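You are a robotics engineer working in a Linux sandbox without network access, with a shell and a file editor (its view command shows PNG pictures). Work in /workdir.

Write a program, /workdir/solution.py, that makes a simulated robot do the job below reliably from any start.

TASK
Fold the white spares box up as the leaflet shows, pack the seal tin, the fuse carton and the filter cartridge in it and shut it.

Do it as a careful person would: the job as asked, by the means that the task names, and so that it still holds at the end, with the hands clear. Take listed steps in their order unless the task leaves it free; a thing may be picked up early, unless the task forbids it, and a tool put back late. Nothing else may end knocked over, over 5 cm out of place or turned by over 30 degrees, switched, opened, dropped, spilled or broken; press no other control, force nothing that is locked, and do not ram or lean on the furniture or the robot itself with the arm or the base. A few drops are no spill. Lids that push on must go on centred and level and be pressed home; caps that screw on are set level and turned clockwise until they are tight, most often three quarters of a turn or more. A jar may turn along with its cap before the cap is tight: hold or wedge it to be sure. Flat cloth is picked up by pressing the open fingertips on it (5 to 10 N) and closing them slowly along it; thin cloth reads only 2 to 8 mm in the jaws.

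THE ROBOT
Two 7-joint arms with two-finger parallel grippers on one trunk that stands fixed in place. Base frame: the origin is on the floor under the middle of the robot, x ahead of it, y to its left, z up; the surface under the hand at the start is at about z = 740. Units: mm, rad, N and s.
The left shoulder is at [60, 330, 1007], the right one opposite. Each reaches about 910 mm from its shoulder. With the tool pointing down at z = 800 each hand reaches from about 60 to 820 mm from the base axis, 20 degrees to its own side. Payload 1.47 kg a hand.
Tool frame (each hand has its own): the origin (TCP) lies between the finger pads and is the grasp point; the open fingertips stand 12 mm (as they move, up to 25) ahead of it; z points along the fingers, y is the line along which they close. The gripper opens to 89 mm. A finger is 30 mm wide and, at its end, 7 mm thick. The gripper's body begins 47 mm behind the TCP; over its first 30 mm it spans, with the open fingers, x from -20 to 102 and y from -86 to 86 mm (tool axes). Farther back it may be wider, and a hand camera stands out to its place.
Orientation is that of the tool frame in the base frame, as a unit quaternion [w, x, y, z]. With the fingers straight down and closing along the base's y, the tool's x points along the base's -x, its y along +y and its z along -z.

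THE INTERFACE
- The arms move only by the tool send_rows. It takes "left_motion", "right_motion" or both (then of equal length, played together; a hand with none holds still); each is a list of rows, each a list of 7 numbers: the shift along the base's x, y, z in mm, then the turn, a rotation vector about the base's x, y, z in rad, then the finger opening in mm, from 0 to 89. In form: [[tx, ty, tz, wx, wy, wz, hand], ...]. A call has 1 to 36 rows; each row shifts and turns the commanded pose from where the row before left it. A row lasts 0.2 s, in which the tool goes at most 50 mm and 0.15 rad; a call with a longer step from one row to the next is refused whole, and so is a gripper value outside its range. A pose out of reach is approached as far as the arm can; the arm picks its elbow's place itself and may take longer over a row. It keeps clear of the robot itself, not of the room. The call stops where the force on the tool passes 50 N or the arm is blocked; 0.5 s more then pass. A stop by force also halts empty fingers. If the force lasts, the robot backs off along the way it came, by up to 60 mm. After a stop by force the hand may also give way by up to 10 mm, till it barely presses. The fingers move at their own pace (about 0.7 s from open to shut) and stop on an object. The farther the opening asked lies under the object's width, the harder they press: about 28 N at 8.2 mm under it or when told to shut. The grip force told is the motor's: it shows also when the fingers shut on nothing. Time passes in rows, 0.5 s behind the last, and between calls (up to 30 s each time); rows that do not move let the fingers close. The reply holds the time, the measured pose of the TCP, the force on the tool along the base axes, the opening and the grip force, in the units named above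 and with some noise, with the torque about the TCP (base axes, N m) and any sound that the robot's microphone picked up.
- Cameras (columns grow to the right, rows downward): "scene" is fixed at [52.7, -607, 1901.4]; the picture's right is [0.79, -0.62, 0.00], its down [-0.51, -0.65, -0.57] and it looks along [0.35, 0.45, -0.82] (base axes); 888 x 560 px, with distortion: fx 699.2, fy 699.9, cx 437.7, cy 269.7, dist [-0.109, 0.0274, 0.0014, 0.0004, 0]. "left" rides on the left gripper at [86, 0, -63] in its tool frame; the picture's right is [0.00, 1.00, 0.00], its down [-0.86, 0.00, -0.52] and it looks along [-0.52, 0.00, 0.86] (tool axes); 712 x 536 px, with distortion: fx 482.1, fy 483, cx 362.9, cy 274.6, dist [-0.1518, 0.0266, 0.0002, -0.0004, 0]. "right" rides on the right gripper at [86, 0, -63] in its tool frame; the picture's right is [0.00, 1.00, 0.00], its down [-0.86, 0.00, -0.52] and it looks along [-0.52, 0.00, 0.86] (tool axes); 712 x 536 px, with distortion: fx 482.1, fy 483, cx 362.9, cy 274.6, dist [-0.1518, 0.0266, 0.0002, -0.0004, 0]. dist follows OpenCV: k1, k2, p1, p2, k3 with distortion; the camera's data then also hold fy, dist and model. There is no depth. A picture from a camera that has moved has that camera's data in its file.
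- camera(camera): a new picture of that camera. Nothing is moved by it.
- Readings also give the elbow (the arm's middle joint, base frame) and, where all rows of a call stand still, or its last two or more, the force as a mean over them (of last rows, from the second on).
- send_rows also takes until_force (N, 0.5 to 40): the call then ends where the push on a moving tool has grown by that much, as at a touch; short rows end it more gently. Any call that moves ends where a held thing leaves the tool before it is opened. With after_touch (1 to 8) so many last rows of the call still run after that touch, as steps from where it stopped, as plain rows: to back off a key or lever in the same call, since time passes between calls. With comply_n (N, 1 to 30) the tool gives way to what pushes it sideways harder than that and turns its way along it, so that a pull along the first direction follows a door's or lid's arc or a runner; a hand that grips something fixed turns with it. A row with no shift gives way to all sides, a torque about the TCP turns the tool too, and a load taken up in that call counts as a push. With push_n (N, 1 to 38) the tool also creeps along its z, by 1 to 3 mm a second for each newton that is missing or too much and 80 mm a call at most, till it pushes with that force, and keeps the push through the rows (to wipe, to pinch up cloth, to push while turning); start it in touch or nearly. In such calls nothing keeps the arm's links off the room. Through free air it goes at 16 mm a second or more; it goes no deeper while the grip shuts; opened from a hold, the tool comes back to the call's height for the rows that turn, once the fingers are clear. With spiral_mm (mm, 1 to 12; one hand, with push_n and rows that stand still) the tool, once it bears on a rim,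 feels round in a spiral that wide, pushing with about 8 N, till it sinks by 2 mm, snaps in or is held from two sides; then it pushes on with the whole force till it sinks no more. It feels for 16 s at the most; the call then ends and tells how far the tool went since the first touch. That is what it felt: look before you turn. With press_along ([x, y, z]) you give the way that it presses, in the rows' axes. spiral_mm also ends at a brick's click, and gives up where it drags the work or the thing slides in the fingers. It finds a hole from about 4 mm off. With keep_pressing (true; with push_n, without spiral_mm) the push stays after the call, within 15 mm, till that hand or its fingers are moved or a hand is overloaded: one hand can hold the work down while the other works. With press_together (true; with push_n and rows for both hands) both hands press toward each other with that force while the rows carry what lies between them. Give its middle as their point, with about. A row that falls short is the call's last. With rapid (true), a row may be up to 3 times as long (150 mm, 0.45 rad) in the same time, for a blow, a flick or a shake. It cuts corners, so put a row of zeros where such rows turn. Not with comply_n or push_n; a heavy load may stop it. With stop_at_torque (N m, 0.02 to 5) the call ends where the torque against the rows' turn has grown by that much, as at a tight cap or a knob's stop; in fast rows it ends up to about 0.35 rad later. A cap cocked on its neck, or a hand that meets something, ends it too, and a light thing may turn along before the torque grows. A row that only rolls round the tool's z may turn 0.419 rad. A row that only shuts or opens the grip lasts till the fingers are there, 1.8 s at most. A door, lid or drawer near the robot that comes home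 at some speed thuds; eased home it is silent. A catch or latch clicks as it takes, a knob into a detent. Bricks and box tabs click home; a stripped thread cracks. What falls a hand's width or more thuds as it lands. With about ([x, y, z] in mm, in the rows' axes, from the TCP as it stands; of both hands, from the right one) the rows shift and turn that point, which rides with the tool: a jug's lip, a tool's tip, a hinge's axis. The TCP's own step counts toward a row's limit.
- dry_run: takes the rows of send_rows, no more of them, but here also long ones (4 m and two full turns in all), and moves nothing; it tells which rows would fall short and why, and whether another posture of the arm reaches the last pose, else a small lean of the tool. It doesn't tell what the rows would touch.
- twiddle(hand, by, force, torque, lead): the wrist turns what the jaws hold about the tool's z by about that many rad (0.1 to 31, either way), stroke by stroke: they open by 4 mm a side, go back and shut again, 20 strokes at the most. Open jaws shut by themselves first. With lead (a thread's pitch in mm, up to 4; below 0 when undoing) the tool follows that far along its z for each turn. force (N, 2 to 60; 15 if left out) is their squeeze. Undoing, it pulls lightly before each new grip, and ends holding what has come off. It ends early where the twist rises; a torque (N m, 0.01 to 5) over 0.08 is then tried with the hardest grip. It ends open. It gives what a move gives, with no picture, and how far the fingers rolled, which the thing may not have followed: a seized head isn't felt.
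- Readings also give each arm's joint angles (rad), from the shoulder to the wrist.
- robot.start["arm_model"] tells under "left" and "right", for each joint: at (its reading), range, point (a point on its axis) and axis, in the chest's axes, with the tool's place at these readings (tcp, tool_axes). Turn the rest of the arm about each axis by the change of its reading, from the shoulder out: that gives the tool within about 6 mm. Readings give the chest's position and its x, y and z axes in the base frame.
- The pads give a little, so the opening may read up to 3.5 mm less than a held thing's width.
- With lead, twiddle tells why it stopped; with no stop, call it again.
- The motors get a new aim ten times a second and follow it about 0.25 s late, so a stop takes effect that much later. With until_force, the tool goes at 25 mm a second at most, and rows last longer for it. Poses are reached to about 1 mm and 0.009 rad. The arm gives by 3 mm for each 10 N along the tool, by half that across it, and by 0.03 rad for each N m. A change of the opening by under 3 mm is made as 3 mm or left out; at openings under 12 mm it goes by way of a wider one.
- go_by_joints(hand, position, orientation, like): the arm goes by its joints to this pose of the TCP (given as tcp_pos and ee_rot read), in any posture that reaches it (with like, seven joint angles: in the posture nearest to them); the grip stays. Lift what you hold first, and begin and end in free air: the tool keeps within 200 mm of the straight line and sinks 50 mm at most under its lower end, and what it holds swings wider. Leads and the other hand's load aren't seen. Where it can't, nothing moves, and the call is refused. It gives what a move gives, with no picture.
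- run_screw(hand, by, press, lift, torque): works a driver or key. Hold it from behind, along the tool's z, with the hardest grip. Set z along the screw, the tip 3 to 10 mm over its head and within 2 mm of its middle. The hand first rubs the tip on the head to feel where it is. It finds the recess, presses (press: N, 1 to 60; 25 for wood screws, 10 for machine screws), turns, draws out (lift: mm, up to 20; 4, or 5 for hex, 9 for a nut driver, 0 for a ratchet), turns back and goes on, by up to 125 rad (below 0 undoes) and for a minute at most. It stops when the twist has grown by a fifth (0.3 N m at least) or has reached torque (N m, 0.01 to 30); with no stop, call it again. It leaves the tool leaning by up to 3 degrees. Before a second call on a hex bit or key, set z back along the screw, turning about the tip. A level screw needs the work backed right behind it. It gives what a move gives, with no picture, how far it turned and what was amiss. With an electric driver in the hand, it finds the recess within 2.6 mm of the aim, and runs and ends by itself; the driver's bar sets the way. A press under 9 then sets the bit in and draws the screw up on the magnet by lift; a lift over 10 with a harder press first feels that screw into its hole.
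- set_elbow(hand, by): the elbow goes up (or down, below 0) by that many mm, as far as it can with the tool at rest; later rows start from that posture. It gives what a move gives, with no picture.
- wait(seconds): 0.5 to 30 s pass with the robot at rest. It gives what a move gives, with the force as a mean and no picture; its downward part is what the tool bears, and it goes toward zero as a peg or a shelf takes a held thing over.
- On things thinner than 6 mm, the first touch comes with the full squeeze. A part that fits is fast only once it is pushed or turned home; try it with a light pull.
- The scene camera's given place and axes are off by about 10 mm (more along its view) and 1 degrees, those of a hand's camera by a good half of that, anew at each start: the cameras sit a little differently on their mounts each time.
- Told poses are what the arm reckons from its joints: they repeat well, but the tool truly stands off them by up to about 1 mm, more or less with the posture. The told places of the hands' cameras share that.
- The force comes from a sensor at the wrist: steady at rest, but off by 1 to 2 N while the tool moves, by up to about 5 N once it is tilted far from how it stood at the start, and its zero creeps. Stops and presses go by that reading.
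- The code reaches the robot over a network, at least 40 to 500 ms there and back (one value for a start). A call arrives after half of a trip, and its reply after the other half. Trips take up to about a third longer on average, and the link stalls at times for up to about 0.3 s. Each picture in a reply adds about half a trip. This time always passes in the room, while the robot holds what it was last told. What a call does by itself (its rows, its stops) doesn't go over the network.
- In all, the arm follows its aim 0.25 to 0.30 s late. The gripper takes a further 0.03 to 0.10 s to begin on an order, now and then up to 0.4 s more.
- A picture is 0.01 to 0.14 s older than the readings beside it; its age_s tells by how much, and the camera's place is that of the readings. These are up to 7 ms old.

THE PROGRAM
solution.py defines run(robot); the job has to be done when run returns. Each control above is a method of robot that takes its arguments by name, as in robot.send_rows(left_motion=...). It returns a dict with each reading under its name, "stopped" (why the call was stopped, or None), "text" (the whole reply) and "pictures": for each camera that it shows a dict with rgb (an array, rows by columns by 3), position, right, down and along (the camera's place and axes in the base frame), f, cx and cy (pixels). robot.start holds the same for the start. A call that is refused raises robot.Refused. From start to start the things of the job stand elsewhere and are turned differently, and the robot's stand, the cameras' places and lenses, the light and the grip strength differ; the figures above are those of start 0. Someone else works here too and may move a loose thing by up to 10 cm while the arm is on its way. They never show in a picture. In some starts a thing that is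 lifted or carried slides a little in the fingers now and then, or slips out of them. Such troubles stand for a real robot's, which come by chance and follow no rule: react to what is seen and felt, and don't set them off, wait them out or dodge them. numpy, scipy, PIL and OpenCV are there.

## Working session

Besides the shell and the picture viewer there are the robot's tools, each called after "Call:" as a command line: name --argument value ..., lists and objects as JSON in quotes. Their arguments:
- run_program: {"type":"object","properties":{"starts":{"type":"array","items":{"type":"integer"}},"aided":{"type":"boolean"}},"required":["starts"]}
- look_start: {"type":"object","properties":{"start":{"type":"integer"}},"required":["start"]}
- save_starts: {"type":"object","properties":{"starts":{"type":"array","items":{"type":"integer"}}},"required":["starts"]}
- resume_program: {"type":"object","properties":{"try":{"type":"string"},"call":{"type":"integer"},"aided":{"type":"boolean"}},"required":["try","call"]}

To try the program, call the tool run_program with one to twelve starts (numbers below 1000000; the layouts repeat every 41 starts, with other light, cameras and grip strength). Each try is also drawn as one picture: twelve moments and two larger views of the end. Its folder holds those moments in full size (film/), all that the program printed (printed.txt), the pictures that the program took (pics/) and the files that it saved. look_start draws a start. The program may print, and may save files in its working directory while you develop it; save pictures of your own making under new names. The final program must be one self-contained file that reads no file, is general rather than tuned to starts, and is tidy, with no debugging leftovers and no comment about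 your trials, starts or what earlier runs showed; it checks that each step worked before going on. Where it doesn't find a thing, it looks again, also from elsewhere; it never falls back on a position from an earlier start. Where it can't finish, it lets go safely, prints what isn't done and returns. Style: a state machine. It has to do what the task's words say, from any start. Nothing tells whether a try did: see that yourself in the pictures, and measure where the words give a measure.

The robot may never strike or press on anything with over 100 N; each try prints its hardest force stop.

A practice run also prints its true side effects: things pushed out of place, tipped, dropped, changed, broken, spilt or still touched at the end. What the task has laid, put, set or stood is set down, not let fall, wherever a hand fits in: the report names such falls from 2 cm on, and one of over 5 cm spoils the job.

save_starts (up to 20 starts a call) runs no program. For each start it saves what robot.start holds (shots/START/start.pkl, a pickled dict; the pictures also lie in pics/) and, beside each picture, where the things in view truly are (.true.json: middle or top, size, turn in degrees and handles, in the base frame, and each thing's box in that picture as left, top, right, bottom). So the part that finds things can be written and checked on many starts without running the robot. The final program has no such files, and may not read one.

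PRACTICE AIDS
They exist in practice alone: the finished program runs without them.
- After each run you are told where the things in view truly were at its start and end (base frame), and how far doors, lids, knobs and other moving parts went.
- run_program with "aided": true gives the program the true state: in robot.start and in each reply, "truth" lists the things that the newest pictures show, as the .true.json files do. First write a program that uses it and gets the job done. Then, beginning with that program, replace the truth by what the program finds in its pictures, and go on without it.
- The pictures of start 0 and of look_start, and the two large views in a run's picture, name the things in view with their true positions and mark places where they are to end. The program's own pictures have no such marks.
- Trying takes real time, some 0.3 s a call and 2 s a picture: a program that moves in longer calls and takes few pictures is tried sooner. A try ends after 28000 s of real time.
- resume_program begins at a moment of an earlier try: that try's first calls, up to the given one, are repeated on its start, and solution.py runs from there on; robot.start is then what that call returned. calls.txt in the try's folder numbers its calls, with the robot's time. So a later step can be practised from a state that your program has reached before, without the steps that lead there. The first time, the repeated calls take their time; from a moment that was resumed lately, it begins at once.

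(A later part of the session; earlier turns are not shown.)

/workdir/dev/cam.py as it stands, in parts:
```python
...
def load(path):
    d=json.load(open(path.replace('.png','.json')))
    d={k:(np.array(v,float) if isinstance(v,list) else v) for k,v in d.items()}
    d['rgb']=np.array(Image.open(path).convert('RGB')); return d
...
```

```bash
cd /workdir; cat dev/e7.py; cat dev/r.py; cat dev/mk.sh
```

```text
def sides(robot,arms):
    for side in (-1,1):
        box=true_place()
        hand=hand_on(box,side); other=hand_on(box,-side); out=box.L*side
        flap=Flap(box.at(0,side*81.5),out,49.5)
        above=over_hold(box.at(0,-side*12,0),-out,25,-out,50)
        if side==-1: arms.travel({hand:tip_at(box.at(0,side*160,200),axes(-Z,far(box)),45),other:tip_at(box.at(0,-side*100,200),axes(-Z,-out),50)})
        arms.travel({hand:over_edge(flap,far(box)),other:above})
        hold(arms,other,above)
        lift_flap(arms,hand,flap,far(box),10)
        fold_over(arms,hand,flap,far(box),156); let_go(arms,hand,flap,far(box))
        robot.camera(camera=hand)
def ears(robot,arms):
    for side in (1,-1):
        box=true_place()
        hand=hand_on(box,side); other=hand_on(box,-side); out=box.L*side
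        if side==-1:
            above=over_hold(box.at(0,-side*12,0),-out,25,-out,50)
            arms.travel({hand:over_ear(box,side,-1),other:above}); hold(arms,other,above)
        for end in (-1,1):
            box=true_place()
            arms.travel({hand:over_ear(box,side,end)},over=75)
            fold_ear(arms,hand,box,side,end)
        straighten(arms,hand,box,side)
        robot.camera(camera=hand)
def front(robot,arms):
    box=true_place(); side=-1
    hand=hand_on(box,side); other=hand_on(box,-side); out=box.L*side
    flap=Flap(box.at(-118,0),-box.A,53.5)
    above=over_hold(box.at(32,0,0),box.A,30,-out,0)
    arms.travel({hand:tip_at(box.at(-150,side*130,130),axes(-Z,out),45)})
    arms.travel({hand:over_edge(flap,out),other:above}); hold(arms,other,above,28)
    robot.camera(camera=hand)
    raise_front(arms,hand,box,out)
    roll_front(arms,hand,box,out)
def wings(robot,arms,top=170):
    for side in (1,-1):
        box=true_place()
        hand=hand_on(box,side); other=hand_on(box,-side); out=box.L*side
        flap=Flap(box.at(188,side*75),out,43.5)
        above=over_hold(box.at(152,-side*15,0),-out,25,-out,50)
        if side==1: arms.travel({hand:tip_at(box.at(100,side*160,150),axes(-Z,far(box)),45),other:tip_at(box.at(0,-side*100,150),axes(-Z,-out),50)})
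        arms.travel({hand:over_edge(flap,far(box)),other:above})
        hold(arms,other,above)
        lift_flap(arms,hand,flap,far(box),10)
        fold_over(arms,hand,flap,far(box),top); let_go(arms,hand,flap,far(box))
        robot.camera(camera=hand)
    box=true_place()
    flap=Flap(box.at(237,side*20),box.A,42)
    arms.travel({hand:over_edge(flap,out)})
    robot.camera(camera=hand)
    lift_flap(arms,hand,flap,out,10)
    fold_over(arms,hand,flap,out,180); let_go(arms,hand,flap,out)
    robot.camera(camera=hand)
SPOTS={'seal tin':(-14,33,50),'fuse carton':(34,0,56),'filter cartridge':(-14,-36,44)}
def pack(robot,arms):
    hand='right'; box=true_place()
    arms.travel({'left':tip_at(vec(400,330,950),axes(-Z,X),60),'right':tip_at(vec(430,-150,950),axes(-Z,X),60)})
    robot.camera(camera=hand); T=truth()
    for name,(a,l,w) in SPOTS.items():
        t=T[name]; p=vec(*t['centre'][:2],TABLE)
        cam=X if name!='fuse carton' else turn(Z,t['yaw']+90)@X
        R=axes(-Z,cam*np.sign(cam[0]))
        arms.travel({hand:tip_at(p+Z*35,R,w+22)})
        arms.go(hand,tip_at(p+Z*7,R,w)._replace(g=w+22),step=12)
        arms.shift(hand,0*Z,w-9,rest=3)
        show(arms,'grip '+name,hand)
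        R=axes(-Z,far(box))
        arms.travel({hand:tip_at(box.at(a,l,70),R,w)._replace(g=w-9)})
        arms.go(hand,tip_at(box.at(a,l,14),R,w)._replace(g=w-9),step=12)
        arms.touch(hand,-Z,7)
        show(arms,'down z%.1f'%box.local(tip_of(arms.pose(hand)))[2],hand)
        arms.shift(hand,0*Z,w+6,rest=1)
        arms.shift(hand,Z*70,step=20)
    robot.camera(camera=hand); T=truth()
    for n in SPOTS: print(n,true_place().local(vec(*T[n]['centre'])).round(1))
def turn_box(robot,arms,goal):
    box=true_place(); hand='right'
    arms.travel({hand:on_front_wall(box,70,32)}); pinch_front(arms,hand,box)
    path=[]
    for t in np.linspace(0,1,10)[1:]:
        o=box.o+(goal.o-box.o)*t
        path.append(on_front_wall(Place(o[0],o[1],box.deg+wrap(goal.deg-box.deg)*t),31,0))
    arms.go(hand,*path,step=12,swing=0.07)
    show(arms,'turned',hand)
    unpinch(arms,hand); robot.camera(camera=hand)
def creases(robot,arms):
    box=true_place()
    above=over_hold(box.at(135,0,0),-box.A,30,-box.A,56)
    for k,(flap,cam,top) in enumerate([(Flap(box.at(191,75),box.L,43.5),box.A,172),(Flap(box.at(191,-75),-box.L,43.5),box.A,172),(Flap(box.at(237,0),box.A,42),far_side(box),182)]):
        if k==0:
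            arms.travel({'left':over_edge(flap,cam),'right':above}); hold(arms,'right',above)
        else: arms.travel({'left':over_edge(flap,cam)})
        lift_flap(arms,'left',flap,cam,10)
        fold_over(arms,'left',flap,cam,top); let_go(arms,'left',flap,cam)
        robot.camera(camera='left')
def lid_up(robot,arms):
    box=true_place(); cam=far_side(box)
    lid=Flap(box.at(66.5,0),box.A,172)
    arms.travel({'right':on_front_wall(box,70,32),'left':pad_pose(lid,cam,177,55,5,45)}); pinch_front(arms,'right',box)
    floor,free=lift_flap(arms,'left',lid,cam,5)
    arms.go('left',pad_pose(lid,cam,172*cos(50)+15,172*sin(50)+10,15,70),pad_pose(lid,cam,165,135,15,70),step=15)
    show(arms,'sunk','left',box)
    arms.travel({'left':stick(box,262,60,45)},over=130)
    arms.go('left',stick(box,250,14,45),behind_lid(box,10,100),step=15)
    show(arms,'under','left',box)
    for w in ([20,30,40],[50,60,70],[80,90,100]):
        arms.go('left',*(behind_lid(box,t,100) for t in w),step=14)
        show(arms,'lid%d'%w[-1],HANDS,box)
    arms.shift('right',0*Z,32,rest=1)
    arms.go('right',on_front_wall(box,65,32),tip_at(box.at(-150,0,80),axes(leaning(-box.A,30),-box.L),0),step=20)
    robot.camera(camera='right'); print('MARK',_calls[0])
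def lid_down(robot,arms):
    box=true_place()
    for w in ([110,120,130],[140,150],[155],[160],[165],[170],[175],[180],[183]):
        arms.go('left',*(behind_lid(box,t,np.interp(t,[100,150],[100,106])) for t in w),step=6)
        show(arms,'lid%d'%w[-1],'left',box)
        if w[-1] in (150,160,183): robot.camera(camera='right')
    arms.shift('left',Z*40,step=6)
    show(arms,'off','left',box)
    arms.wait(3); robot.camera(camera='right')
    show(arms,'off','left',box)
def lid_up(robot,arms):
    box=true_place()
    above=on_wing(box,1,0,30,55)
    arms.travel({'right':moved(on_front_wall(box,70,32),-box.L*55),'left':above})
    arms.go('right', moved(on_front_wall(box, 31, 32),-box.L*55), step=12)
    arms.go('left',on_wing(box,1,0,30),step=12)
    arms.follow({'left':[on_wing(box,1,0,0)],'right':[moved(on_front_wall(box, 31, 0),-box.L*55)]},rest=4)
    robot.camera(camera='left');robot.camera(camera='scene')
    show(arms,'pinched',HANDS,box)
    for w in ([5],[10],[15,20],[25,30],[40,50],[60,70],[80,90],[95]):
        arms.go('left',*(on_wing(box,1,t,0) for t in w),step=10,swing=0.07)
        show(arms,'lid%d m=%s'%(w[-1],np.round(vec(*arms.read['left_moment'])@box.R,2)),HANDS,box)
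    robot.camera(camera='scene')
    arms.go('left',*(on_wing(box,1,t,0) for t in (80,70,60,50)),step=12,swing=0.1)
    arms.go('left',on_wing(box,1,50,30),rest=2)
    arms.go('left',on_wing(box,1,50,30,60),step=15)
    show(arms,'free',HANDS,box)
    robot.camera(camera='scene')
def lid_up2(robot,arms):
    box=Place(451,20,90)
    arms.go('left',*(on_wing(box,1,t,0) for t in (58,66)),step=12,swing=0.1)
    show(arms,'top',HANDS,box)
    arms.go('left',*(on_wing(box,1,t,0) for t in (55,45,35)),step=12,swing=0.1)
    arms.go('left',on_wing(box,1,35,30),rest=2)
    arms.go('left',on_wing(box,1,35,30,60),step=15)
    robot.camera(camera='scene');robot.camera(camera='left')
    show(arms,'free',HANDS,box)
    arms.travel({'left':stick(box,255,75,45)},over=170)
    robot.camera(camera='left')
    arms.go('left',stick(box,235,55,45),behind_lid(box,24,102),step=15)
    show(arms,'under','left',box)
    for w in ([30,40],[50,60],[70,80],[90],[100]):
        arms.go('left',*(behind_lid(box,t,100) for t in w),step=14)
        show(arms,'lid%d'%w[-1],HANDS,box)
    robot.camera(camera='scene'); print('MARK',_calls[0])
def lid_down(robot,arms):
    box=Place(451,20,90)
    arms.go('left',*(behind_lid(box,t,100) for t in (90,75,60,45)),step=20)
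    arms.shift('right',0*Z,32,rest=1); arms.shift('right',Z*40)
    above=over_hold(box.at(-58.5,0,57),-box.A,32,-box.L,0)
    arms.travel({'right':above}); hold(arms,'right',above,22)
    robot.camera(camera='scene'); robot.camera(camera='right')
    R=lambda t:np.interp(t,[100,150],[98,105])
    for w in ([60,75,90],[100,110],[120,130],[140]):
        arms.go('left',*(behind_lid(box,t,R(t)) for t in w),step=14)
        show(arms,'lid%d'%w[-1],HANDS,box)
    arms.release('right'); arms.shift('right',-box.A*50+Z*10)
    show(arms,'off',HANDS,box); print('MARK',_calls[0])
    for w in ([150],[155],[160],[165],[170],[175],[180],[183]):
        arms.go('left',*(behind_lid(box,t,R(t)) for t in w),step=5)
        show(arms,'lid%d'%w[-1],'left',box)
        if w[-1] in (150,160,183): robot.camera(camera='right')
    arms.shift('left',Z*40,step=6)
    show(arms,'off','left',box)
    arms.wait(3); robot.camera(camera='scene')
    show(arms,'off','left',box)
def lid_down(robot,arms):
    box=Place(451,20,90)
    arms.go('left',*(behind_lid(box,t,100) for t in (90,75,60,45)),step=20)
    arms.shift('right',0*Z,32,rest=1); arms.shift('right',Z*40)
    above=shoehorn(box,57+22)
    arms.travel({'right':above}); hold(arms,'right',above,20)
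    print(box.local(tip_of(arms.pose('right'))-arms.pose('right').R[:,0]*15))
    robot.camera(camera='scene'); robot.camera(camera='right')
    R=lambda t:np.interp(t,[100,150],[98,105])
    for w in ([60,75,90],[100,110,120,130],[140,148]):
        arms.go('left',*(behind_lid(box,t,R(t)) for t in w),step=14)
        show(arms,'lid%d'%w[-1],HANDS,box)
    print('MARK',_calls[0])
    for w in ([153],[157],[161],[165],[169]):
        why,_=arms.send({'left':[behind_lid(box,t,R(t)) for t in w]},step=4,until_force=9)
        show(arms,'lid%d %s'%(w[-1],why),HANDS,box)
        if why: robot.camera(camera='right'); return
    robot.camera(camera='right')
    arms.release('right'); arms.shift('right',-box.A*50+Z*10)
    show(arms,'off',HANDS,box); print('MARK',_calls[0])
    for w in ([173],[177],[180],[183],[186]):
        why,_=arms.send({'left':[behind_lid(box,t,R(t)) for t in w]},step=4,until_force=9)
        show(arms,'lid%d %s'%(w[-1],why),'left',box)
        if why: break
    robot.camera(camera='right')
    arms.shift('left',Z*50,step=6)
    show(arms,'off','left',box)
    arms.wait(3); robot.camera(camera='scene')
    show(arms,'off','left',box)
def lid_down(robot,arms):
    box=Place(451,20,90)
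    arms.go('left',*(behind_lid(box,t,100) for t in (90,75,60,45)),step=20)
    arms.shift('right',0*Z,32,rest=1); arms.shift('right',Z*40)
    above=shoehorn(box,57+22)
    arms.travel({'right':above}); hold(arms,'right',above,20)
    print(box.local(tip_of(arms.pose('right'))-arms.pose('right').R[:,0]*15))
    R=lambda t:np.interp(t,[80,130],[98,78])
    for w in ([60,75,90],[100,110,120,130],[140,148]):
        arms.go('left',*(behind_lid(box,t,R(t)) for t in w),step=14)
        show(arms,'lid%d'%w[-1],HANDS,box)
    print('MARK',_calls[0])
    for w in ([153],[157],[161],[165],[169]):
        why,_=arms.send({'left':[behind_lid(box,t,R(t)) for t in w]},step=4,until_force=9)
        show(arms,'lid%d %s'%(w[-1],why),HANDS,box)
        if why: robot.camera(camera='right'); return
    robot.camera(camera='right')
    arms.release('right'); arms.shift('right',-box.A*50+Z*10)
    show(arms,'off',HANDS,box); print('MARK',_calls[0])
    for w in ([173],[177],[180],[183],[186],[189]):
        why,_=arms.send({'left':[behind_lid(box,t,R(t)) for t in w]},step=4,until_force=9)
        show(arms,'lid%d %s'%(w[-1],why),'left',box)
        if why: break
    robot.camera(camera='right')
    arms.shift('left',Z*50,step=6)
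    show(arms,'off','left',box)
    arms.wait(3); robot.camera(camera='scene')
    show(arms,'off','left',box)
def lid_all(robot,arms):
    box=Place(451,19.5,90); cam=far_side(box); flap=Flap(box.at(237,0),box.A,42)
    fold_over(arms,'left',flap,cam,110)
    robot.camera(camera='left')
    arms.go('left',on_tuck(box,0,45,8),on_tuck(box,0,45),step=8)
    show(arms,'tuck round',HANDS,box); robot.camera(camera='left')
    arms.go('left',on_tuck(box,0,0),rest=2)
    show(arms,'tuck held',HANDS,box); robot.camera(camera='left')
    if arms.width('left')>8: return
    arms.travel({'right':on_front_wall(box,70,32)},over=75); pinch_front(arms,'right',box)
    for w in ([10,20,30],[40,50,60],[72],[60,45,35]):
        arms.go('left',*(on_tuck(box,t,0) for t in w),step=16)
        show(arms,'swing%d'%w[-1],HANDS,box)
    arms.go('left',on_tuck(box,30,50),rest=2)
    show(arms,'open',HANDS,box)
    arms.go('left',on_tuck(box,30,50,60),step=20)
    show(arms,'free',HANDS,box); robot.camera(camera='scene')
    if truth()['white spares box back wall']['now']<15: return
    unpinch(arms,'right')
    above=over_hold(box.at(-58.5,0,57),-box.A,35,-box.L,0)
    arms.travel({'right':above}); hold(arms,'right',above,22); print('MARK',_calls[0])
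    arms.go('left',stick(box,275,150,30),stick(box,262,70,45),stick(box,235,55,45),behind_lid(box,24,102),step=20)
    show(arms,'under',HANDS,box)
    arms.go('left',*(behind_lid(box,t,100) for t in (35,45,60,75,90)),step=16)
    show(arms,'lid90',HANDS,box)
    arms.go('left',behind_lid(box,95,90,25),behind_lid(box,100,80,50),*(astride_lid(box,t) for t in (110,120,130,140)),step=12)
    show(arms,'lid140',HANDS,box); robot.camera(camera='scene')
    arms.release('right'); arms.shift('right',-box.A*60+Z*10)
    arms.go('left',*(astride_lid(box,t) for t in (148,155)),step=8)
    show(arms,'lid155',HANDS,box); print('MARK',_calls[0])
    lid_tuck(robot,arms)
def lid_tuck(robot,arms):
    box=Place(451,19.5,90)
    arms.travel({'right':shoehorn(box,-125,70)},over=70)
    robot.camera(camera='right');robot.camera(camera='left')
    for w in ([(-90,70)],[(-82,70)],[(-77,66)],[(-73,62)],[(-66,57)],[(-60,57)],[(-52,57)]):
        arms.go('right',*(shoehorn(box,*p) for p in w),step=5 if w[0][0]>-90 else 15)
        show(arms,'push%s'%(w[-1],),HANDS,box)
    robot.camera(camera='right')
    for t in (160,165):
        why,_=arms.send({'left':[astride_lid(box,t)]},step=4,until_force=12)
        show(arms,'lid%d %s'%(t,why),HANDS,box)
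    arms.shift('right',-box.A*40+Z*5,step=10)
    show(arms,'off',HANDS,box); print('MARK',_calls[0])
    arms.shift('left',Z*30+box.A*10,step=10); arms.wait(1)
    show(arms,'left off',HANDS,box); robot.camera(camera='scene')
    arms.travel({'left':stick(box,-40,110,10),'right':shoehorn(box,-200,120)},over=110)
    arms.touch('left',-Z,62,force=16,step=4)
    show(arms,'pressed z%.1f'%box.local(tip_of(arms.pose('left')))[2],'left',box)
    arms.shift('left',Z*60,step=10)
    show(arms,'off','left',box)
    arms.wait(10); robot.camera(camera='scene'); robot.camera(camera='left')
    show(arms,'off','left',box)
def lid_all(robot,arms):
    box=Place(451,19.5,90); cam=far_side(box); flap=Flap(box.at(237,0),box.A,42)
    fold_over(arms,'left',flap,cam,100)
    arms.go('left',pad_pose(flap,cam,30,45,15,45),pad_pose(flap,cam,32,70,15,45),step=14)
    arms.travel({'right':moved(on_front_wall(box,70,32),-box.L*55),'left':on_wing(box,1,0,30,55)},over=75)
    arms.follow({'right':[moved(on_front_wall(box,31,32),-box.L*55)],'left':[on_wing(box,1,0,30)]},step=12)
    arms.follow({'left':[on_wing(box,1,0,0)],'right':[moved(on_front_wall(box,31,0),-box.L*55)]},rest=2)
    show(arms,'pinched',HANDS,box)
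    arms.go('left',*(on_wing(box,1,t,0) for t in (10,20,30,40,50,58,64)),step=12,swing=0.1)
    show(arms,'top',HANDS,box)
    arms.go('left',*(on_wing(box,1,t,0) for t in (55,45,35,27)),step=12,swing=0.1)
    arms.go('left',on_wing(box,1,27,30),rest=1)
    arms.go('left',on_wing(box,1,27,30,60),step=15)
    show(arms,'free',HANDS,box)
    unpinch(arms,'right')
    above=over_hold(box.at(-58.5,0,57),-box.A,35,-box.L,0)
    arms.travel({'right':above,'left':stick(box,268,70,45)},over=170); hold(arms,'right',above,22); print('MARK',_calls[0])
    robot.camera(camera='left')
    arms.go('left',stick(box,240,48,45),behind_lid(box,24,102),step=15)
    show(arms,'under',HANDS,box)
    arms.go('left',*(behind_lid(box,t,100) for t in (35,45,60,75,90)),step=16)
    show(arms,'lid90',HANDS,box)
    arms.go('left',behind_lid(box,95,90,25),behind_lid(box,100,80,50),*(astride_lid(box,t) for t in (110,120,130,140)),step=12)
    show(arms,'lid140',HANDS,box); robot.camera(camera='scene')
    arms.release('right'); arms.shift('right',-box.A*60+Z*10)
    arms.go('left',*(astride_lid(box,t) for t in (148,155)),step=8)
    show(arms,'lid155',HANDS,box); print('MARK',_calls[0])
    lid_tuck(robot,arms)
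def lid_close(robot,arms):
    box=Place(451,20,90)
    arms.go('left',stick(box,240,48,45),behind_lid(box,24,102),step=15)
    show(arms,'under',HANDS,box)
    arms.go('left',*(behind_lid(box,t,r) for t,r in ((35,100),(45,102),(60,106),(75,110),(90,112),(100,112))),step=16)
    show(arms,'lid90',HANDS,box)
    arms.go('left',behind_lid(box,102,90,25),behind_lid(box,104,70,50),behind_lid(box,106,65,70),step=12)
    show(arms,'lid106',HANDS,box)
    arms.go('left',*(astride_lid(box,t) for t in (120,132)),step=12)
    show(arms,'lid132',HANDS,box)
    arms.release('right'); arms.go('right',thumb(box,-110,85,30),thumb(box,-115,115,12),step=20)
    show(arms,'left',HANDS,box)
    arms.go('left',*(astride_lid(box,t) for t in (140,148,155)),step=8)
    show(arms,'lid155',HANDS,box); print('MARK',_calls[0])
    robot.camera(camera='right');robot.camera(camera='left')
    for w in ([(-76,115),(-66.5,95)],[(-62,88)],[(-55,83)],[(-47,80)],[(-40,79)]):
        arms.go('right',*(thumb(box,*p,12) for p in w),step=8)
        show(arms,'push%s'%(w[-1],),HANDS,box)
    robot.camera(camera='right')
    for t,p in ((159,(-41,71)),(163,(-42,63)),(167,(-43,55))):
        arms.follow({'left':[astride_lid(box,t)],'right':[thumb(box,*p,12)]},step=4)
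        show(arms,'lid%d'%t,HANDS,box)
    arms.go('right',thumb(box,-62,59,12),thumb(box,-85,62,12),step=10)
    show(arms,'off',HANDS,box); print('MARK',_calls[0]); robot.camera(camera='right')
    arms.shift('left',Z*45+box.A*15,step=10); arms.wait(1)
    show(arms,'left off',HANDS,box); robot.camera(camera='scene')
    arms.travel({'right':thumb(box,-25,100,0),'left':moved(arms.aim['left'],box.A*80+Z*30)},over=100)
    arms.touch('right',-Z,52,force=18,step=4)
    show(arms,'pressed z%.1f'%box.local(tip_of(arms.pose('right')))[2],'right',box)
    arms.shift('right',Z*60,step=10)
    show(arms,'off','right',box)
    arms.wait(10); robot.camera(camera='scene'); robot.camera(camera='right')
    show(arms,'off','right',box)

def run(robot):
    robot=spy(robot); arms=Arms(robot)
    arms.aim['left']=arms.aim['left']._replace(g=30); arms.aim['right']=arms.aim['right']._replace(g=0)
    box=Place(451,20,90)
    unpinch(arms,'right')
    above=thumb(box,-63.5,78,40,-1)
    arms.travel({'right':above,'left':stick(box,268,70,45)},over=170); hold(arms,'right',above,20); print('MARK',_calls[0])
    lid_close(robot,arms)
#!/bin/bash
cd /workdir; cat src/a_base.py src/dbg.py $(ls src/[b-d]_*.py) "$@" > solution.py; python -m py_compile solution.py
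```

```bash
cd /workdir; cat dev/cam.py; cat dev/geo.py; cat dev/m.py; cat dev/clear.py; cat dev/lg.py; ls runs | tail -5; ls runs/$(ls runs | tail -1); python - <<'E'
import json
d=json.load(open('shots/0/pics/000_scene.true.json'))
for t in d['things']: print(t)
E
```

```text
import json, numpy as np, cv2
from PIL import Image
def load(path):
    d=json.load(open(path.replace('.png','.json')))
    d={k:(np.array(v,float) if isinstance(v,list) else v) for k,v in d.items()}
    d['rgb']=np.array(Image.open(path).convert('RGB')); return d
def project(c,P):
    P=np.asarray(P,float)-c['position']
    z=P@c['along']; x=P@c['right']/z; y=P@c['down']/z
    k1,k2,p1,p2,k3=c['dist']; r2=x*x+y*y; k=1+k1*r2+k2*r2**2+k3*r2**3
    u=x*k+2*p1*x*y+p2*(r2+2*x*x); v=y*k+p1*(r2+2*y*y)+2*p2*x*y
    uv=np.stack([c['f']*u+c['cx'],c['fy']*v+c['cy']],-1)
    uv[(z<1)|(r2>1.6)]=-1000
    return uv
def rays(c,uv):
    K=np.array([[c['f'],0,c['cx']],[0,c['fy'],c['cy']],[0,0,1]])
    n=cv2.undistortPointsIter(np.asarray(uv,float).reshape(-1,1,2),K,c['dist'],None,None,(3,30,1e-9)).reshape(-1,2)
    return n[:,:1]*c['right']+n[:,1:]*c['down']+c['along']
def onplane(c,uv,z):
    d=rays(c,uv); return c['position']+d*((z-c['position'][2])/d[:,2])[:,None]
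def rectify(c,o,ex,ey,xr,yr,s):
    xs=np.arange(xr[0],xr[1],1/s); ys=np.arange(yr[0],yr[1],1/s)
    P=np.asarray(o)+xs[None,:,None]*np.asarray(ex)+ys[:,None,None]*np.asarray(ey)
    uv=project(c,P).astype(np.float32)
    return cv2.remap(c['rgb'],uv[...,0],uv[...,1],cv2.INTER_CUBIC)
# offline geometry: hand model, box model, clearance
import numpy as np, itertools
exec(open('/workdir/dev/lib.py').read())
def _box(x0,x1,y0,y1,z0,z1): return np.array(list(itertools.product((x0,x1),(y0,y1),(z0,z1))),float)
def hand_parts(g):
    t=tipz(g); h=g/2; P={}
    ky=np.interp(g,[0,45,89],[52,71,86]); kz=np.interp(g,[0,45,89],[-38,-50,-66])
    for s,n in ((1,'+'),(-1,'-')):
        M=np.array([1,s,1])
        P['finger'+n]=np.vstack([_box(-15,15,h,h+7,t-38,t),_box(-8,8,h,h+13,t-38,t-8)])*M
        P['link'+n]=np.array([[x,y,z] for x in(-14,14) for y,z in((h+2,t-38),(h+16,t-44),(ky,kz+3),(ky,kz-5),(45,-70),(12,-50))])*M
    P['body']=np.vstack([_box(-28,28,-53,53,-48,-60),_box(-37,37,-45,45,-150,-140)])
    P['bbox']=_box(-58,-30,-18,18,-118,-76)
    P['cam']=np.array([[x,y,z] for y in(-16,16) for x,z in((68,-72),(88,-59),(110,-85),(88,-100))],float)
    P['stalk']=np.array([[x,y,z] for y in(-8,8) for x,z in((78,-82),(85,-95),(33,-110),(33,-125))],float)
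    P['wrist']=np.array([[40*cd(a),40*sd(a),z] for a in range(0,360,45) for z in(-150,-290)])
    return P
def hand_world(pose):
    p,R,g=pose; return {k:v@R.T+p for k,v in hand_parts(g).items()}
def gjk(A,B):
    """distance between convex hulls (0 if they overlap)"""
    from scipy.optimize import nnls
    D=(A[:,None]-B[None]).reshape(-1,3)
    w,_=nnls(np.vstack([D.T,np.full(len(D),1e3)]),np.array([0,0,0,1e3]))
    return float(np.linalg.norm(D.T@w/w.sum()))
def clearance(PA,PB,far=60):
    best=(far,None,None)
    for a,A in PA.items():
        for b,B in PB.items():
            gap=np.maximum(A.min(0)-B.max(0),B.min(0)-A.max(0)).clip(0)
            if np.linalg.norm(gap)>=best[0]: continue
            d=gjk(A,B)
            if d<best[0]: best=(round(d,1),a,b)
    return best
import sys,glob
from PIL import Image, ImageDraw
# montage: out cols scale files...
out,cols,sc=sys.argv[1],int(sys.argv[2]),float(sys.argv[3]); fs=sys.argv[4:]
ims=[Image.open(f).convert('RGB') for f in fs]
w=int(max(i.width for i in ims)*sc); h=int(max(i.height for i in ims)*sc)
W=Image.new('RGB',(w*cols,h*((len(ims)+cols-1)//cols)))
for k,(i,f) in enumerate(zip(ims,fs)):
    i=i.resize((int(i.width*sc),int(i.height*sc)),Image.LANCZOS)
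    d=ImageDraw.Draw(i); d.rectangle((0,0,130,12),fill='black'); d.text((2,0),f.split('/')[-1],fill='yellow')
    W.paste(i,((k%cols)*w,(k//cols)*h))
W.save(out)
# hand-hand clearance from a run's log.pkl
import sys,pickle,glob,numpy as np
exec(open('/workdir/dev/geo.py').read())
f=glob.glob(sys.argv[1]+'/**/log.pkl',recursive=True)[0]; L=[]
with open(f,'rb') as fh:
    while True:
        try: L.append(pickle.load(fh))
        except EOFError: break
last=None; lim=float(sys.argv[2]) if len(sys.argv)>2 else 15
for n,name,kw,r in L:
    if name=='send_rows' and last:
        P={h:[np.array(last[h+'_tcp_pos']),q2R(last[h+'_ee_rot']),last[h+'_width']] for h in('left','right')}
        N=max(len(kw.get(h+'_motion',[])) for h in P); best=(99,)
        for i in range(N):
            for h in P:
                if h+'_motion' in kw:
                    w=kw[h+'_motion'][i]; P[h]=[P[h][0]+w[:3],Rot.from_rotvec(w[3:6]).as_matrix()@P[h][1],w[6]]
            c=clearance(hand_world(P['left']),hand_world(P['right']),lim)
            if c[0]<best[0]: best=(*c,i,N)
        if best[0]<lim: print(n,best)
    if 'left_tcp_pos' in r: last=r
import sys,pickle,glob,numpy as np
f=glob.glob(sys.argv[1]+'/**/log.pkl',recursive=True)[0]; L=[]
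with open(f,'rb') as fh:
    while True:
        try: L.append(pickle.load(fh))
        except EOFError: break
if __name__=='__main__':
  a,b=int(sys.argv[2]),int(sys.argv[3]); hs=sys.argv[4:] or ['left','right']
  for n,name,kw,r in L:
    if a<=n<=b and 'left_tcp_pos' in r:
        print(n,name[:4],r['time_s'],[k for k in kw if 'motion' not in k],*[(h[0],len(kw.get(h+'_motion',[])),r[h+'_tcp_pos'],r[h+'_wrist_force'],r[h+'_width']) for h in hs])
040_start0
041_start0
042_start0
043_start0
044_start0
calls.txt
film
film.png
log.pkl
pics
printed.txt
solution.py
{'name': 'white spares box', 'centre': [449.0, 150.0, 741.0], 'size': [163.0, 133.0, 3.0], 'yaw': -84.0, 'tilt': 0, 'foot_top_z': [740.0, 743.0], 'box': [323, 210, 424, 294]}
{'name': 'seal tin', 'centre': [550.0, -46.0, 750.0], 'size': [50.0, 50.0, 20.0], 'yaw': 47.0, 'tilt': 0, 'foot_top_z': [740.0, 760.0]}
{'name': 'white spares box inside', 'top': [450.0, 151.0, 743.0], 'size': [136.0, 96.0], 'yaw': -84.0}
{'name': 'fuse carton', 'centre': [438.0, -118.0, 750.0], 'size': [56.0, 36.0, 20.0], 'yaw': -50.0, 'tilt': 0, 'foot_top_z': [740.0, 760.0], 'box': [436, 330, 452, 337]}
{'name': 'filter cartridge', 'centre': [510.0, -211.0, 750.0], 'size': [44.0, 42.0, 20.0], 'yaw': -146.0, 'tilt': 0, 'foot_top_z': [740.0, 760.0], 'box': [510, 361, 523, 370]}
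{'name': 'white spares box front wall', 'centre': [357.0, 141.0, 741.0], 'moves': 'turns', 'axis': [-0.1, 0.99, 0.0], 'pivot': [382.0, 144.0, 741.0], 'now': -0.0, 'shut_open': [90.0, 0.0], 'box': [304, 245, 375, 310]}
{'name': 'white spares box left side', 'centre': [438.0, 257.0, 741.0], 'moves': 'turns', 'axis': [0.99, 0.1, 0.0], 'pivot': [440.0, 232.0, 741.0], 'now': -0.0, 'shut_open': [90.0, 0.0], 'box': [310, 198, 371, 244]}
{'name': 'white spares box back wall', 'centre': [540.0, 160.0, 741.0], 'moves': 'turns', 'axis': [0.1, -0.99, 0.0], 'pivot': [515.0, 157.0, 741.0], 'now': -0.0, 'shut_open': [90.0, 0.0], 'box': [373, 197, 431, 254]}
{'name': 'white spares box wall top', 'centre': [328.0, 138.0, 741.0], 'moves': 'turns', 'axis': [-0.1, 0.99, 0.0], 'pivot': [332.0, 138.0, 741.0], 'now': -0.0, 'shut_open': [90.0, 0.0], 'box': [303, 260, 353, 310]}
{'name': 'white spares box right side', 'centre': [460.0, 44.0, 741.0], 'moves': 'turns', 'axis': [-0.99, -0.1, 0.0], 'pivot': [457.0, 69.0, 741.0], 'now': -0.0, 'shut_open': [90.0, 0.0], 'box': [376, 257, 429, 309]}
{'name': 'white spares box left front ear', 'centre': [346.0, 247.0, 741.0], 'handles': [[324.0, 235.0, 741.0]], 'moves': 'turns', 'axis': [-0.1, 0.99, 0.0], 'pivot': [375.0, 251.0, 741.0], 'now': -0.0, 'shut_open': [90.0, 0.0], 'box': [291, 230, 324, 260]}
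{'name': 'white spares box inner wall', 'centre': [300.0, 135.0, 741.0], 'handles': [[283.0, 133.0, 741.0]], 'moves': 'turns', 'axis': [-0.1, 0.99, 0.0], 'pivot': [325.0, 138.0, 741.0], 'now': -0.0, 'shut_open': [90.0, 0.0], 'box': [284, 262, 351, 325]}
{'name': 'white spares box right front ear', 'centre': [368.0, 35.0, 741.0], 'handles': [[345.0, 36.0, 741.0]], 'moves': 'turns', 'axis': [-0.1, 0.99, 0.0], 'pivot': [397.0, 37.0, 741.0], 'now': -0.0, 'shut_open': [90.0, 0.0], 'box': [354, 293, 392, 324]}
{'name': 'white spares box left back ear', 'centre': [529.0, 266.0, 741.0], 'handles': [[552.0, 258.0, 741.0]], 'moves': 'turns', 'axis': [0.1, -0.99, 0.0], 'pivot': [500.0, 264.0, 741.0], 'now': 0.0, 'shut_open': [90.0, 0.0], 'box': [357, 187, 391, 210]}
{'name': 'white spares box right back ear', 'centre': [551.0, 53.0, 741.0], 'handles': [[572.0, 60.0, 741.0]], 'moves': 'turns', 'axis': [0.1, -0.99, 0.0], 'pivot': [522.0, 50.0, 741.0], 'now': 0.0, 'shut_open': [90.0, 0.0]}
{'name': 'white spares box lid', 'centre': [627.0, 169.0, 741.0], 'moves': 'turns', 'axis': [0.1, -0.99, 0.0], 'pivot': [566.0, 162.0, 741.0], 'now': -0.0, 'shut_open': [90.0, 0.0], 'box': [392, 169, 455, 232]}
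```

View /workdir/tmp/layouts.png

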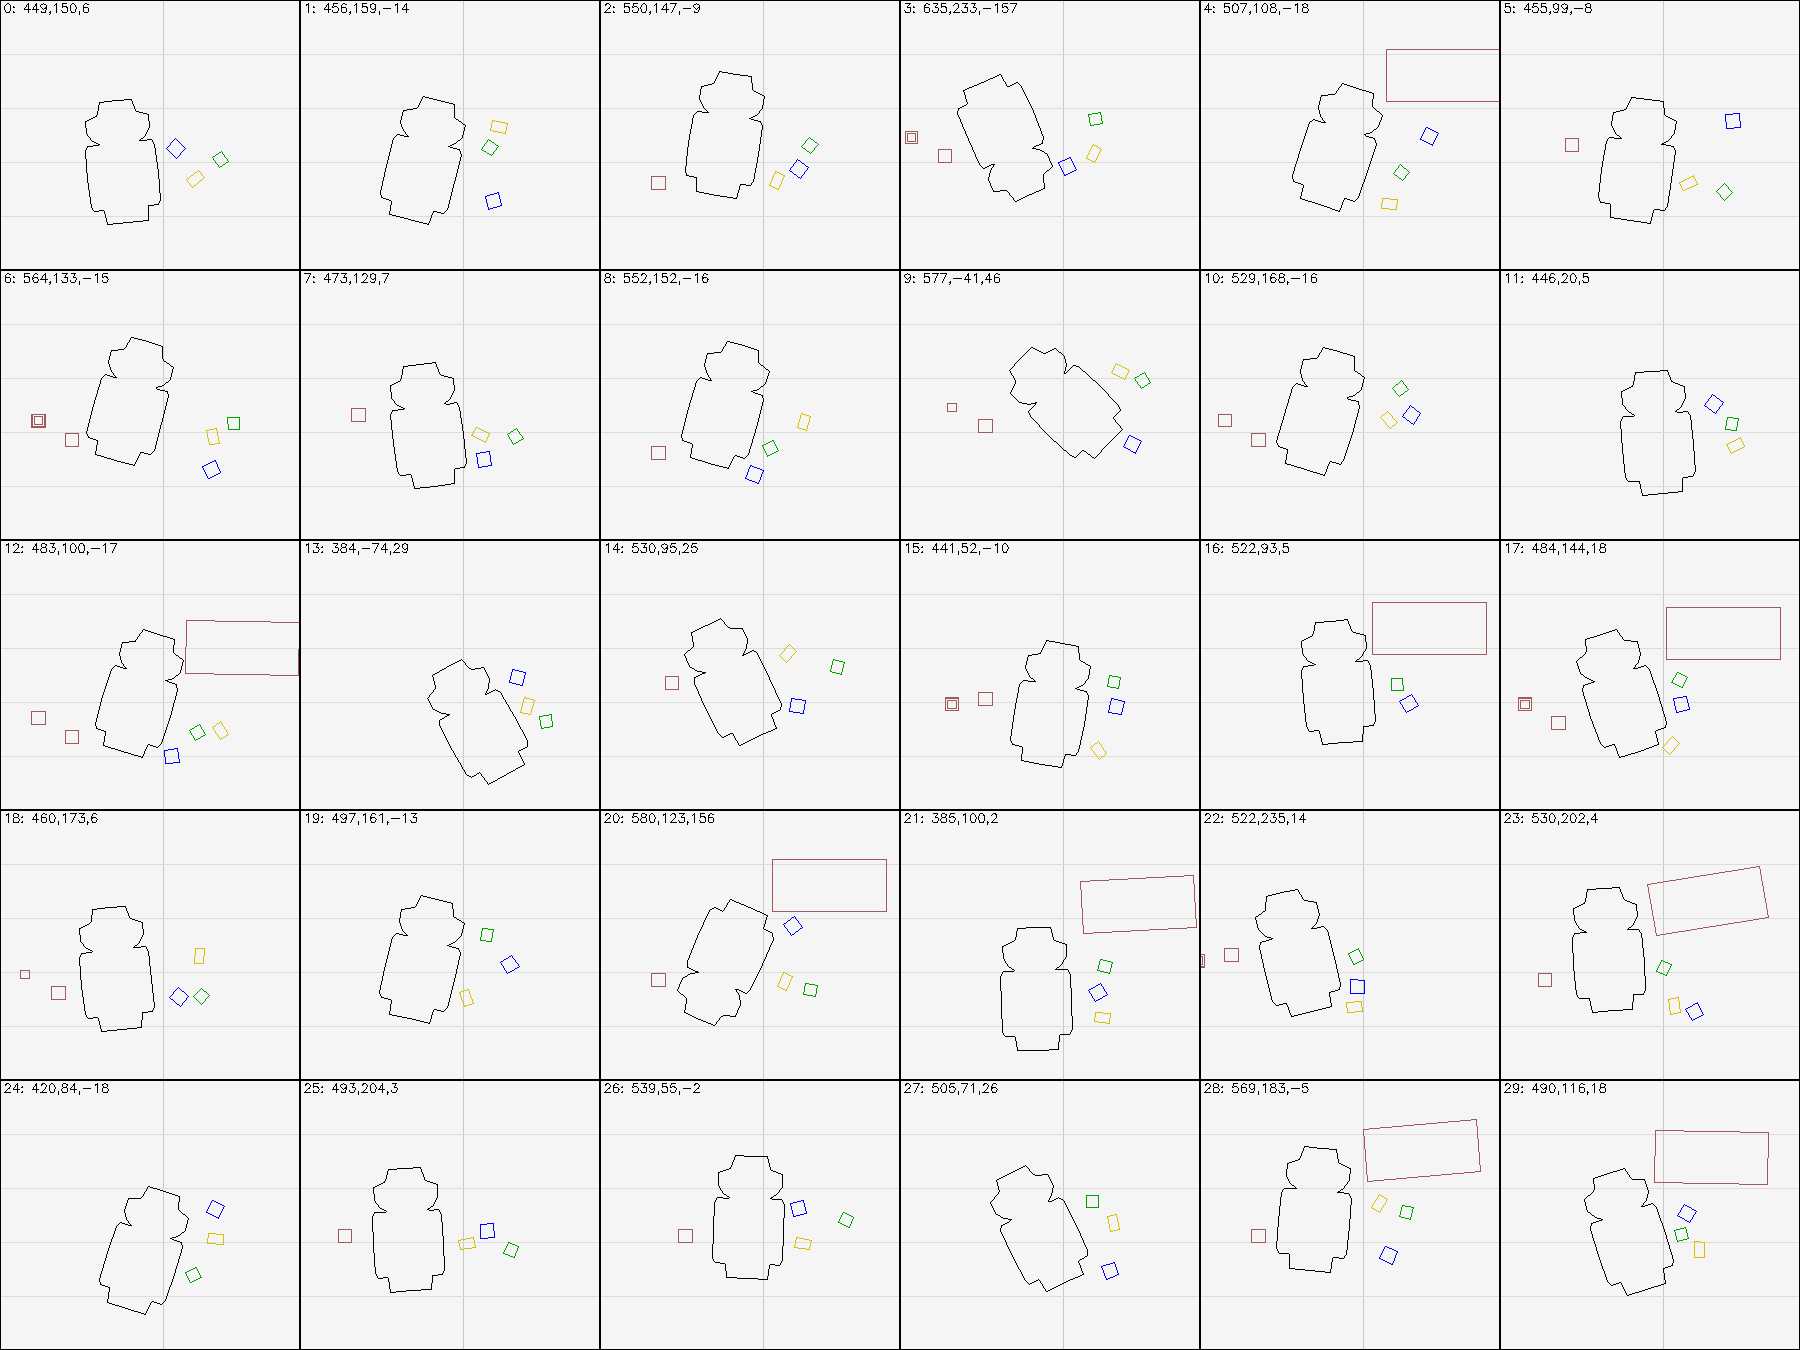

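```bash
cd /workdir; python dev/m.py tmp/a.png 3 0.7 shots/0/pics/000_left.png shots/0/pics/000_right.png shots/0/pics/000_scene.png shots/12/pics/000_left.png shots/12/pics/000_right.png shots/12/pics/000_scene.png shots/3/pics/000_left.png shots/3/pics/000_right.png shots/3/pics/000_scene.png; cat runs/044_start0/printed.txt | tail -30
```

```text
hold #6 t438 |r e=0.0,0.0,0.0 f=0.4,0.0,18.0 w=41.0 | FW=90 IW=94 LFE=90 LS=89 lid=5 LF=49 RFE=90 RLW=91 RS=89 WT=85 @451,20,90
MARK 6
under #7 t440 |l e=0.6,-0.3,0.2 f=1.4,-1.8,1.5 w=0.0 |r e=0.0,0.0,-0.1 f=-0.3,0.1,19.7 w=41.0 | LLW=90 lid=9 LF=53 WT=86
lid90 #8 t444 |l e=-0.1,0.3,1.0 f=-0.2,-0.4,0.3 w=0.0 |r e=-0.5,0.3,-0.1 f=-0.1,0.2,19.7 w=41.0 | lid=38 LF=49 @452,20,90 TILT1
lid106 #9 t447 |l e=0.9,0.2,1.1 f=-0.2,-1.0,1.2 w=69.8 |r e=-0.1,0.4,-0.1 f=0.1,0.0,19.8 w=41.0 | BW=77 IW=93 LBE=89 lid=37 RBE=89
lid132 #10 t448 |l e=0.3,0.2,0.9 f=0.3,-0.2,1.3 w=69.8 |r e=-0.1,0.4,-0.1 f=0.2,0.0,19.8 w=41.0 | BW=90 LBE=90 lid=40 LF=49 RBE=90
   STOP 11 stopped in row 2 (right hand): the held thing left the tool; the commanded pose is now the
left #13 t453 |l e=0.7,-0.3,1.3 f=-0.3,-0.9,1.7 w=70.6 |r e=0.3,0.1,0.6 f=0.5,-0.4,0.5 w=39.8 | FW=89 LS=89 lid=38 RLW=91 RS=89 @452,18,90
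lid155 #14 t455 |l e=1.0,-0.2,2.2 f=0.0,-1.4,1.8 w=70.6 |r e=0.3,-0.1,0.5 f=0.5,-0.4,0.6 w=39.8 | IW=93 lid=61 @452,16,90
MARK 14
push(-66.5, 95) #17 t459 |l e=1.3,0.1,0.7 f=-0.8,-0.9,0.3 w=69.8 |r e=-0.3,-0.2,0.2 f=0.1,-1.0,1.5 w=39.8 | FW=89 lid=64 LF=58 RFE=90 @452,18,90
push(-62, 88) #18 t460 |l e=1.5,-0.3,1.0 f=-0.1,-1.1,0.3 w=70.6 |r e=0.2,0.4,-0.3 f=-1.1,-0.0,1.8 w=39.8 | BW=89 lid=67 LF=67 RLW=90 @452,22,90
push(-55, 83) #19 t461 |l e=1.6,-0.7,1.0 f=2.2,-0.6,0.7 w=71.0 |r e=-0.4,-0.1,-0.1 f=-2.2,0.4,1.9 w=39.8 | BW=88 LBE=89 lid=68 LF=84 RBE=89 @452,21,90
push(-47, 80) #20 t463 |l e=1.9,-0.9,1.0 f=3.0,-0.7,0.7 w=71.0 |r e=-0.9,-0.1,0.6 f=-3.1,-0.7,1.9 w=39.8 | BW=87 lid=69 LF=101
push(-40, 79) #21 t464 |l e=2.1,-1.0,1.0 f=3.2,-1.1,0.3 w=71.0 |r e=-1.2,-0.0,0.5 f=-3.6,-0.2,1.7 w=39.8 | BW=86 LF=116
lid159 #23 t466 |l e=1.7,-1.5,2.9 f=2.7,-0.5,3.3 w=71.0 |r e=-0.3,-0.2,1.0 f=-2.8,-0.3,2.0 w=39.8 | lid=72 LF=118
lid163 #24 t467 |l e=1.9,-1.7,3.3 f=2.6,-0.5,3.6 w=71.0 |r e=-0.2,-0.0,0.2 f=-2.6,-1.2,1.3 w=39.8 | lid=76
lid167 #25 t469 |l e=1.7,-1.6,4.8 f=3.0,0.2,6.4 w=71.4 |r e=0.3,-0.3,3.5 f=-3.1,2.2,8.3 w=40.6 | FW=90 lid=78
   STOP 26 stopped in row 4 (left hand): the held thing left the tool; the commanded pose is now the 
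off #27 t471 |l e=0.7,-1.3,3.4 f=-0.5,-0.2,1.4 w=70.6 |r e=-0.2,0.4,0.1 f=0.3,-0.2,0.6 w=39.8 | FW=89 lid=79 LF=94 RS=89 @451,20,90
MARK 27
left off #30 t476 |l e=0.4,-1.4,2.8 f=-1.1,-0.7,0.5 w=69.8 |r e=-0.1,0.3,0.1 f=0.5,-0.4,0.6 w=39.8 | LS=89 @451,19,90
pressed z48.9 #33 t482 |r e=-0.4,-0.3,0.6 f=0.3,0.3,3.6 w=39.8 | BW=88 FW=90 LS=90 lid=95 LF=84 RBE=90 RS=90 @451,20,90
off #34 t484 |r e=-0.9,-0.1,-0.3 f=0.5,-0.2,0.6 w=39.8 | 
off #37 t495 |r e=-1.0,-0.1,-0.4 f=0.6,-0.3,0.3 w=39.8 | 
```

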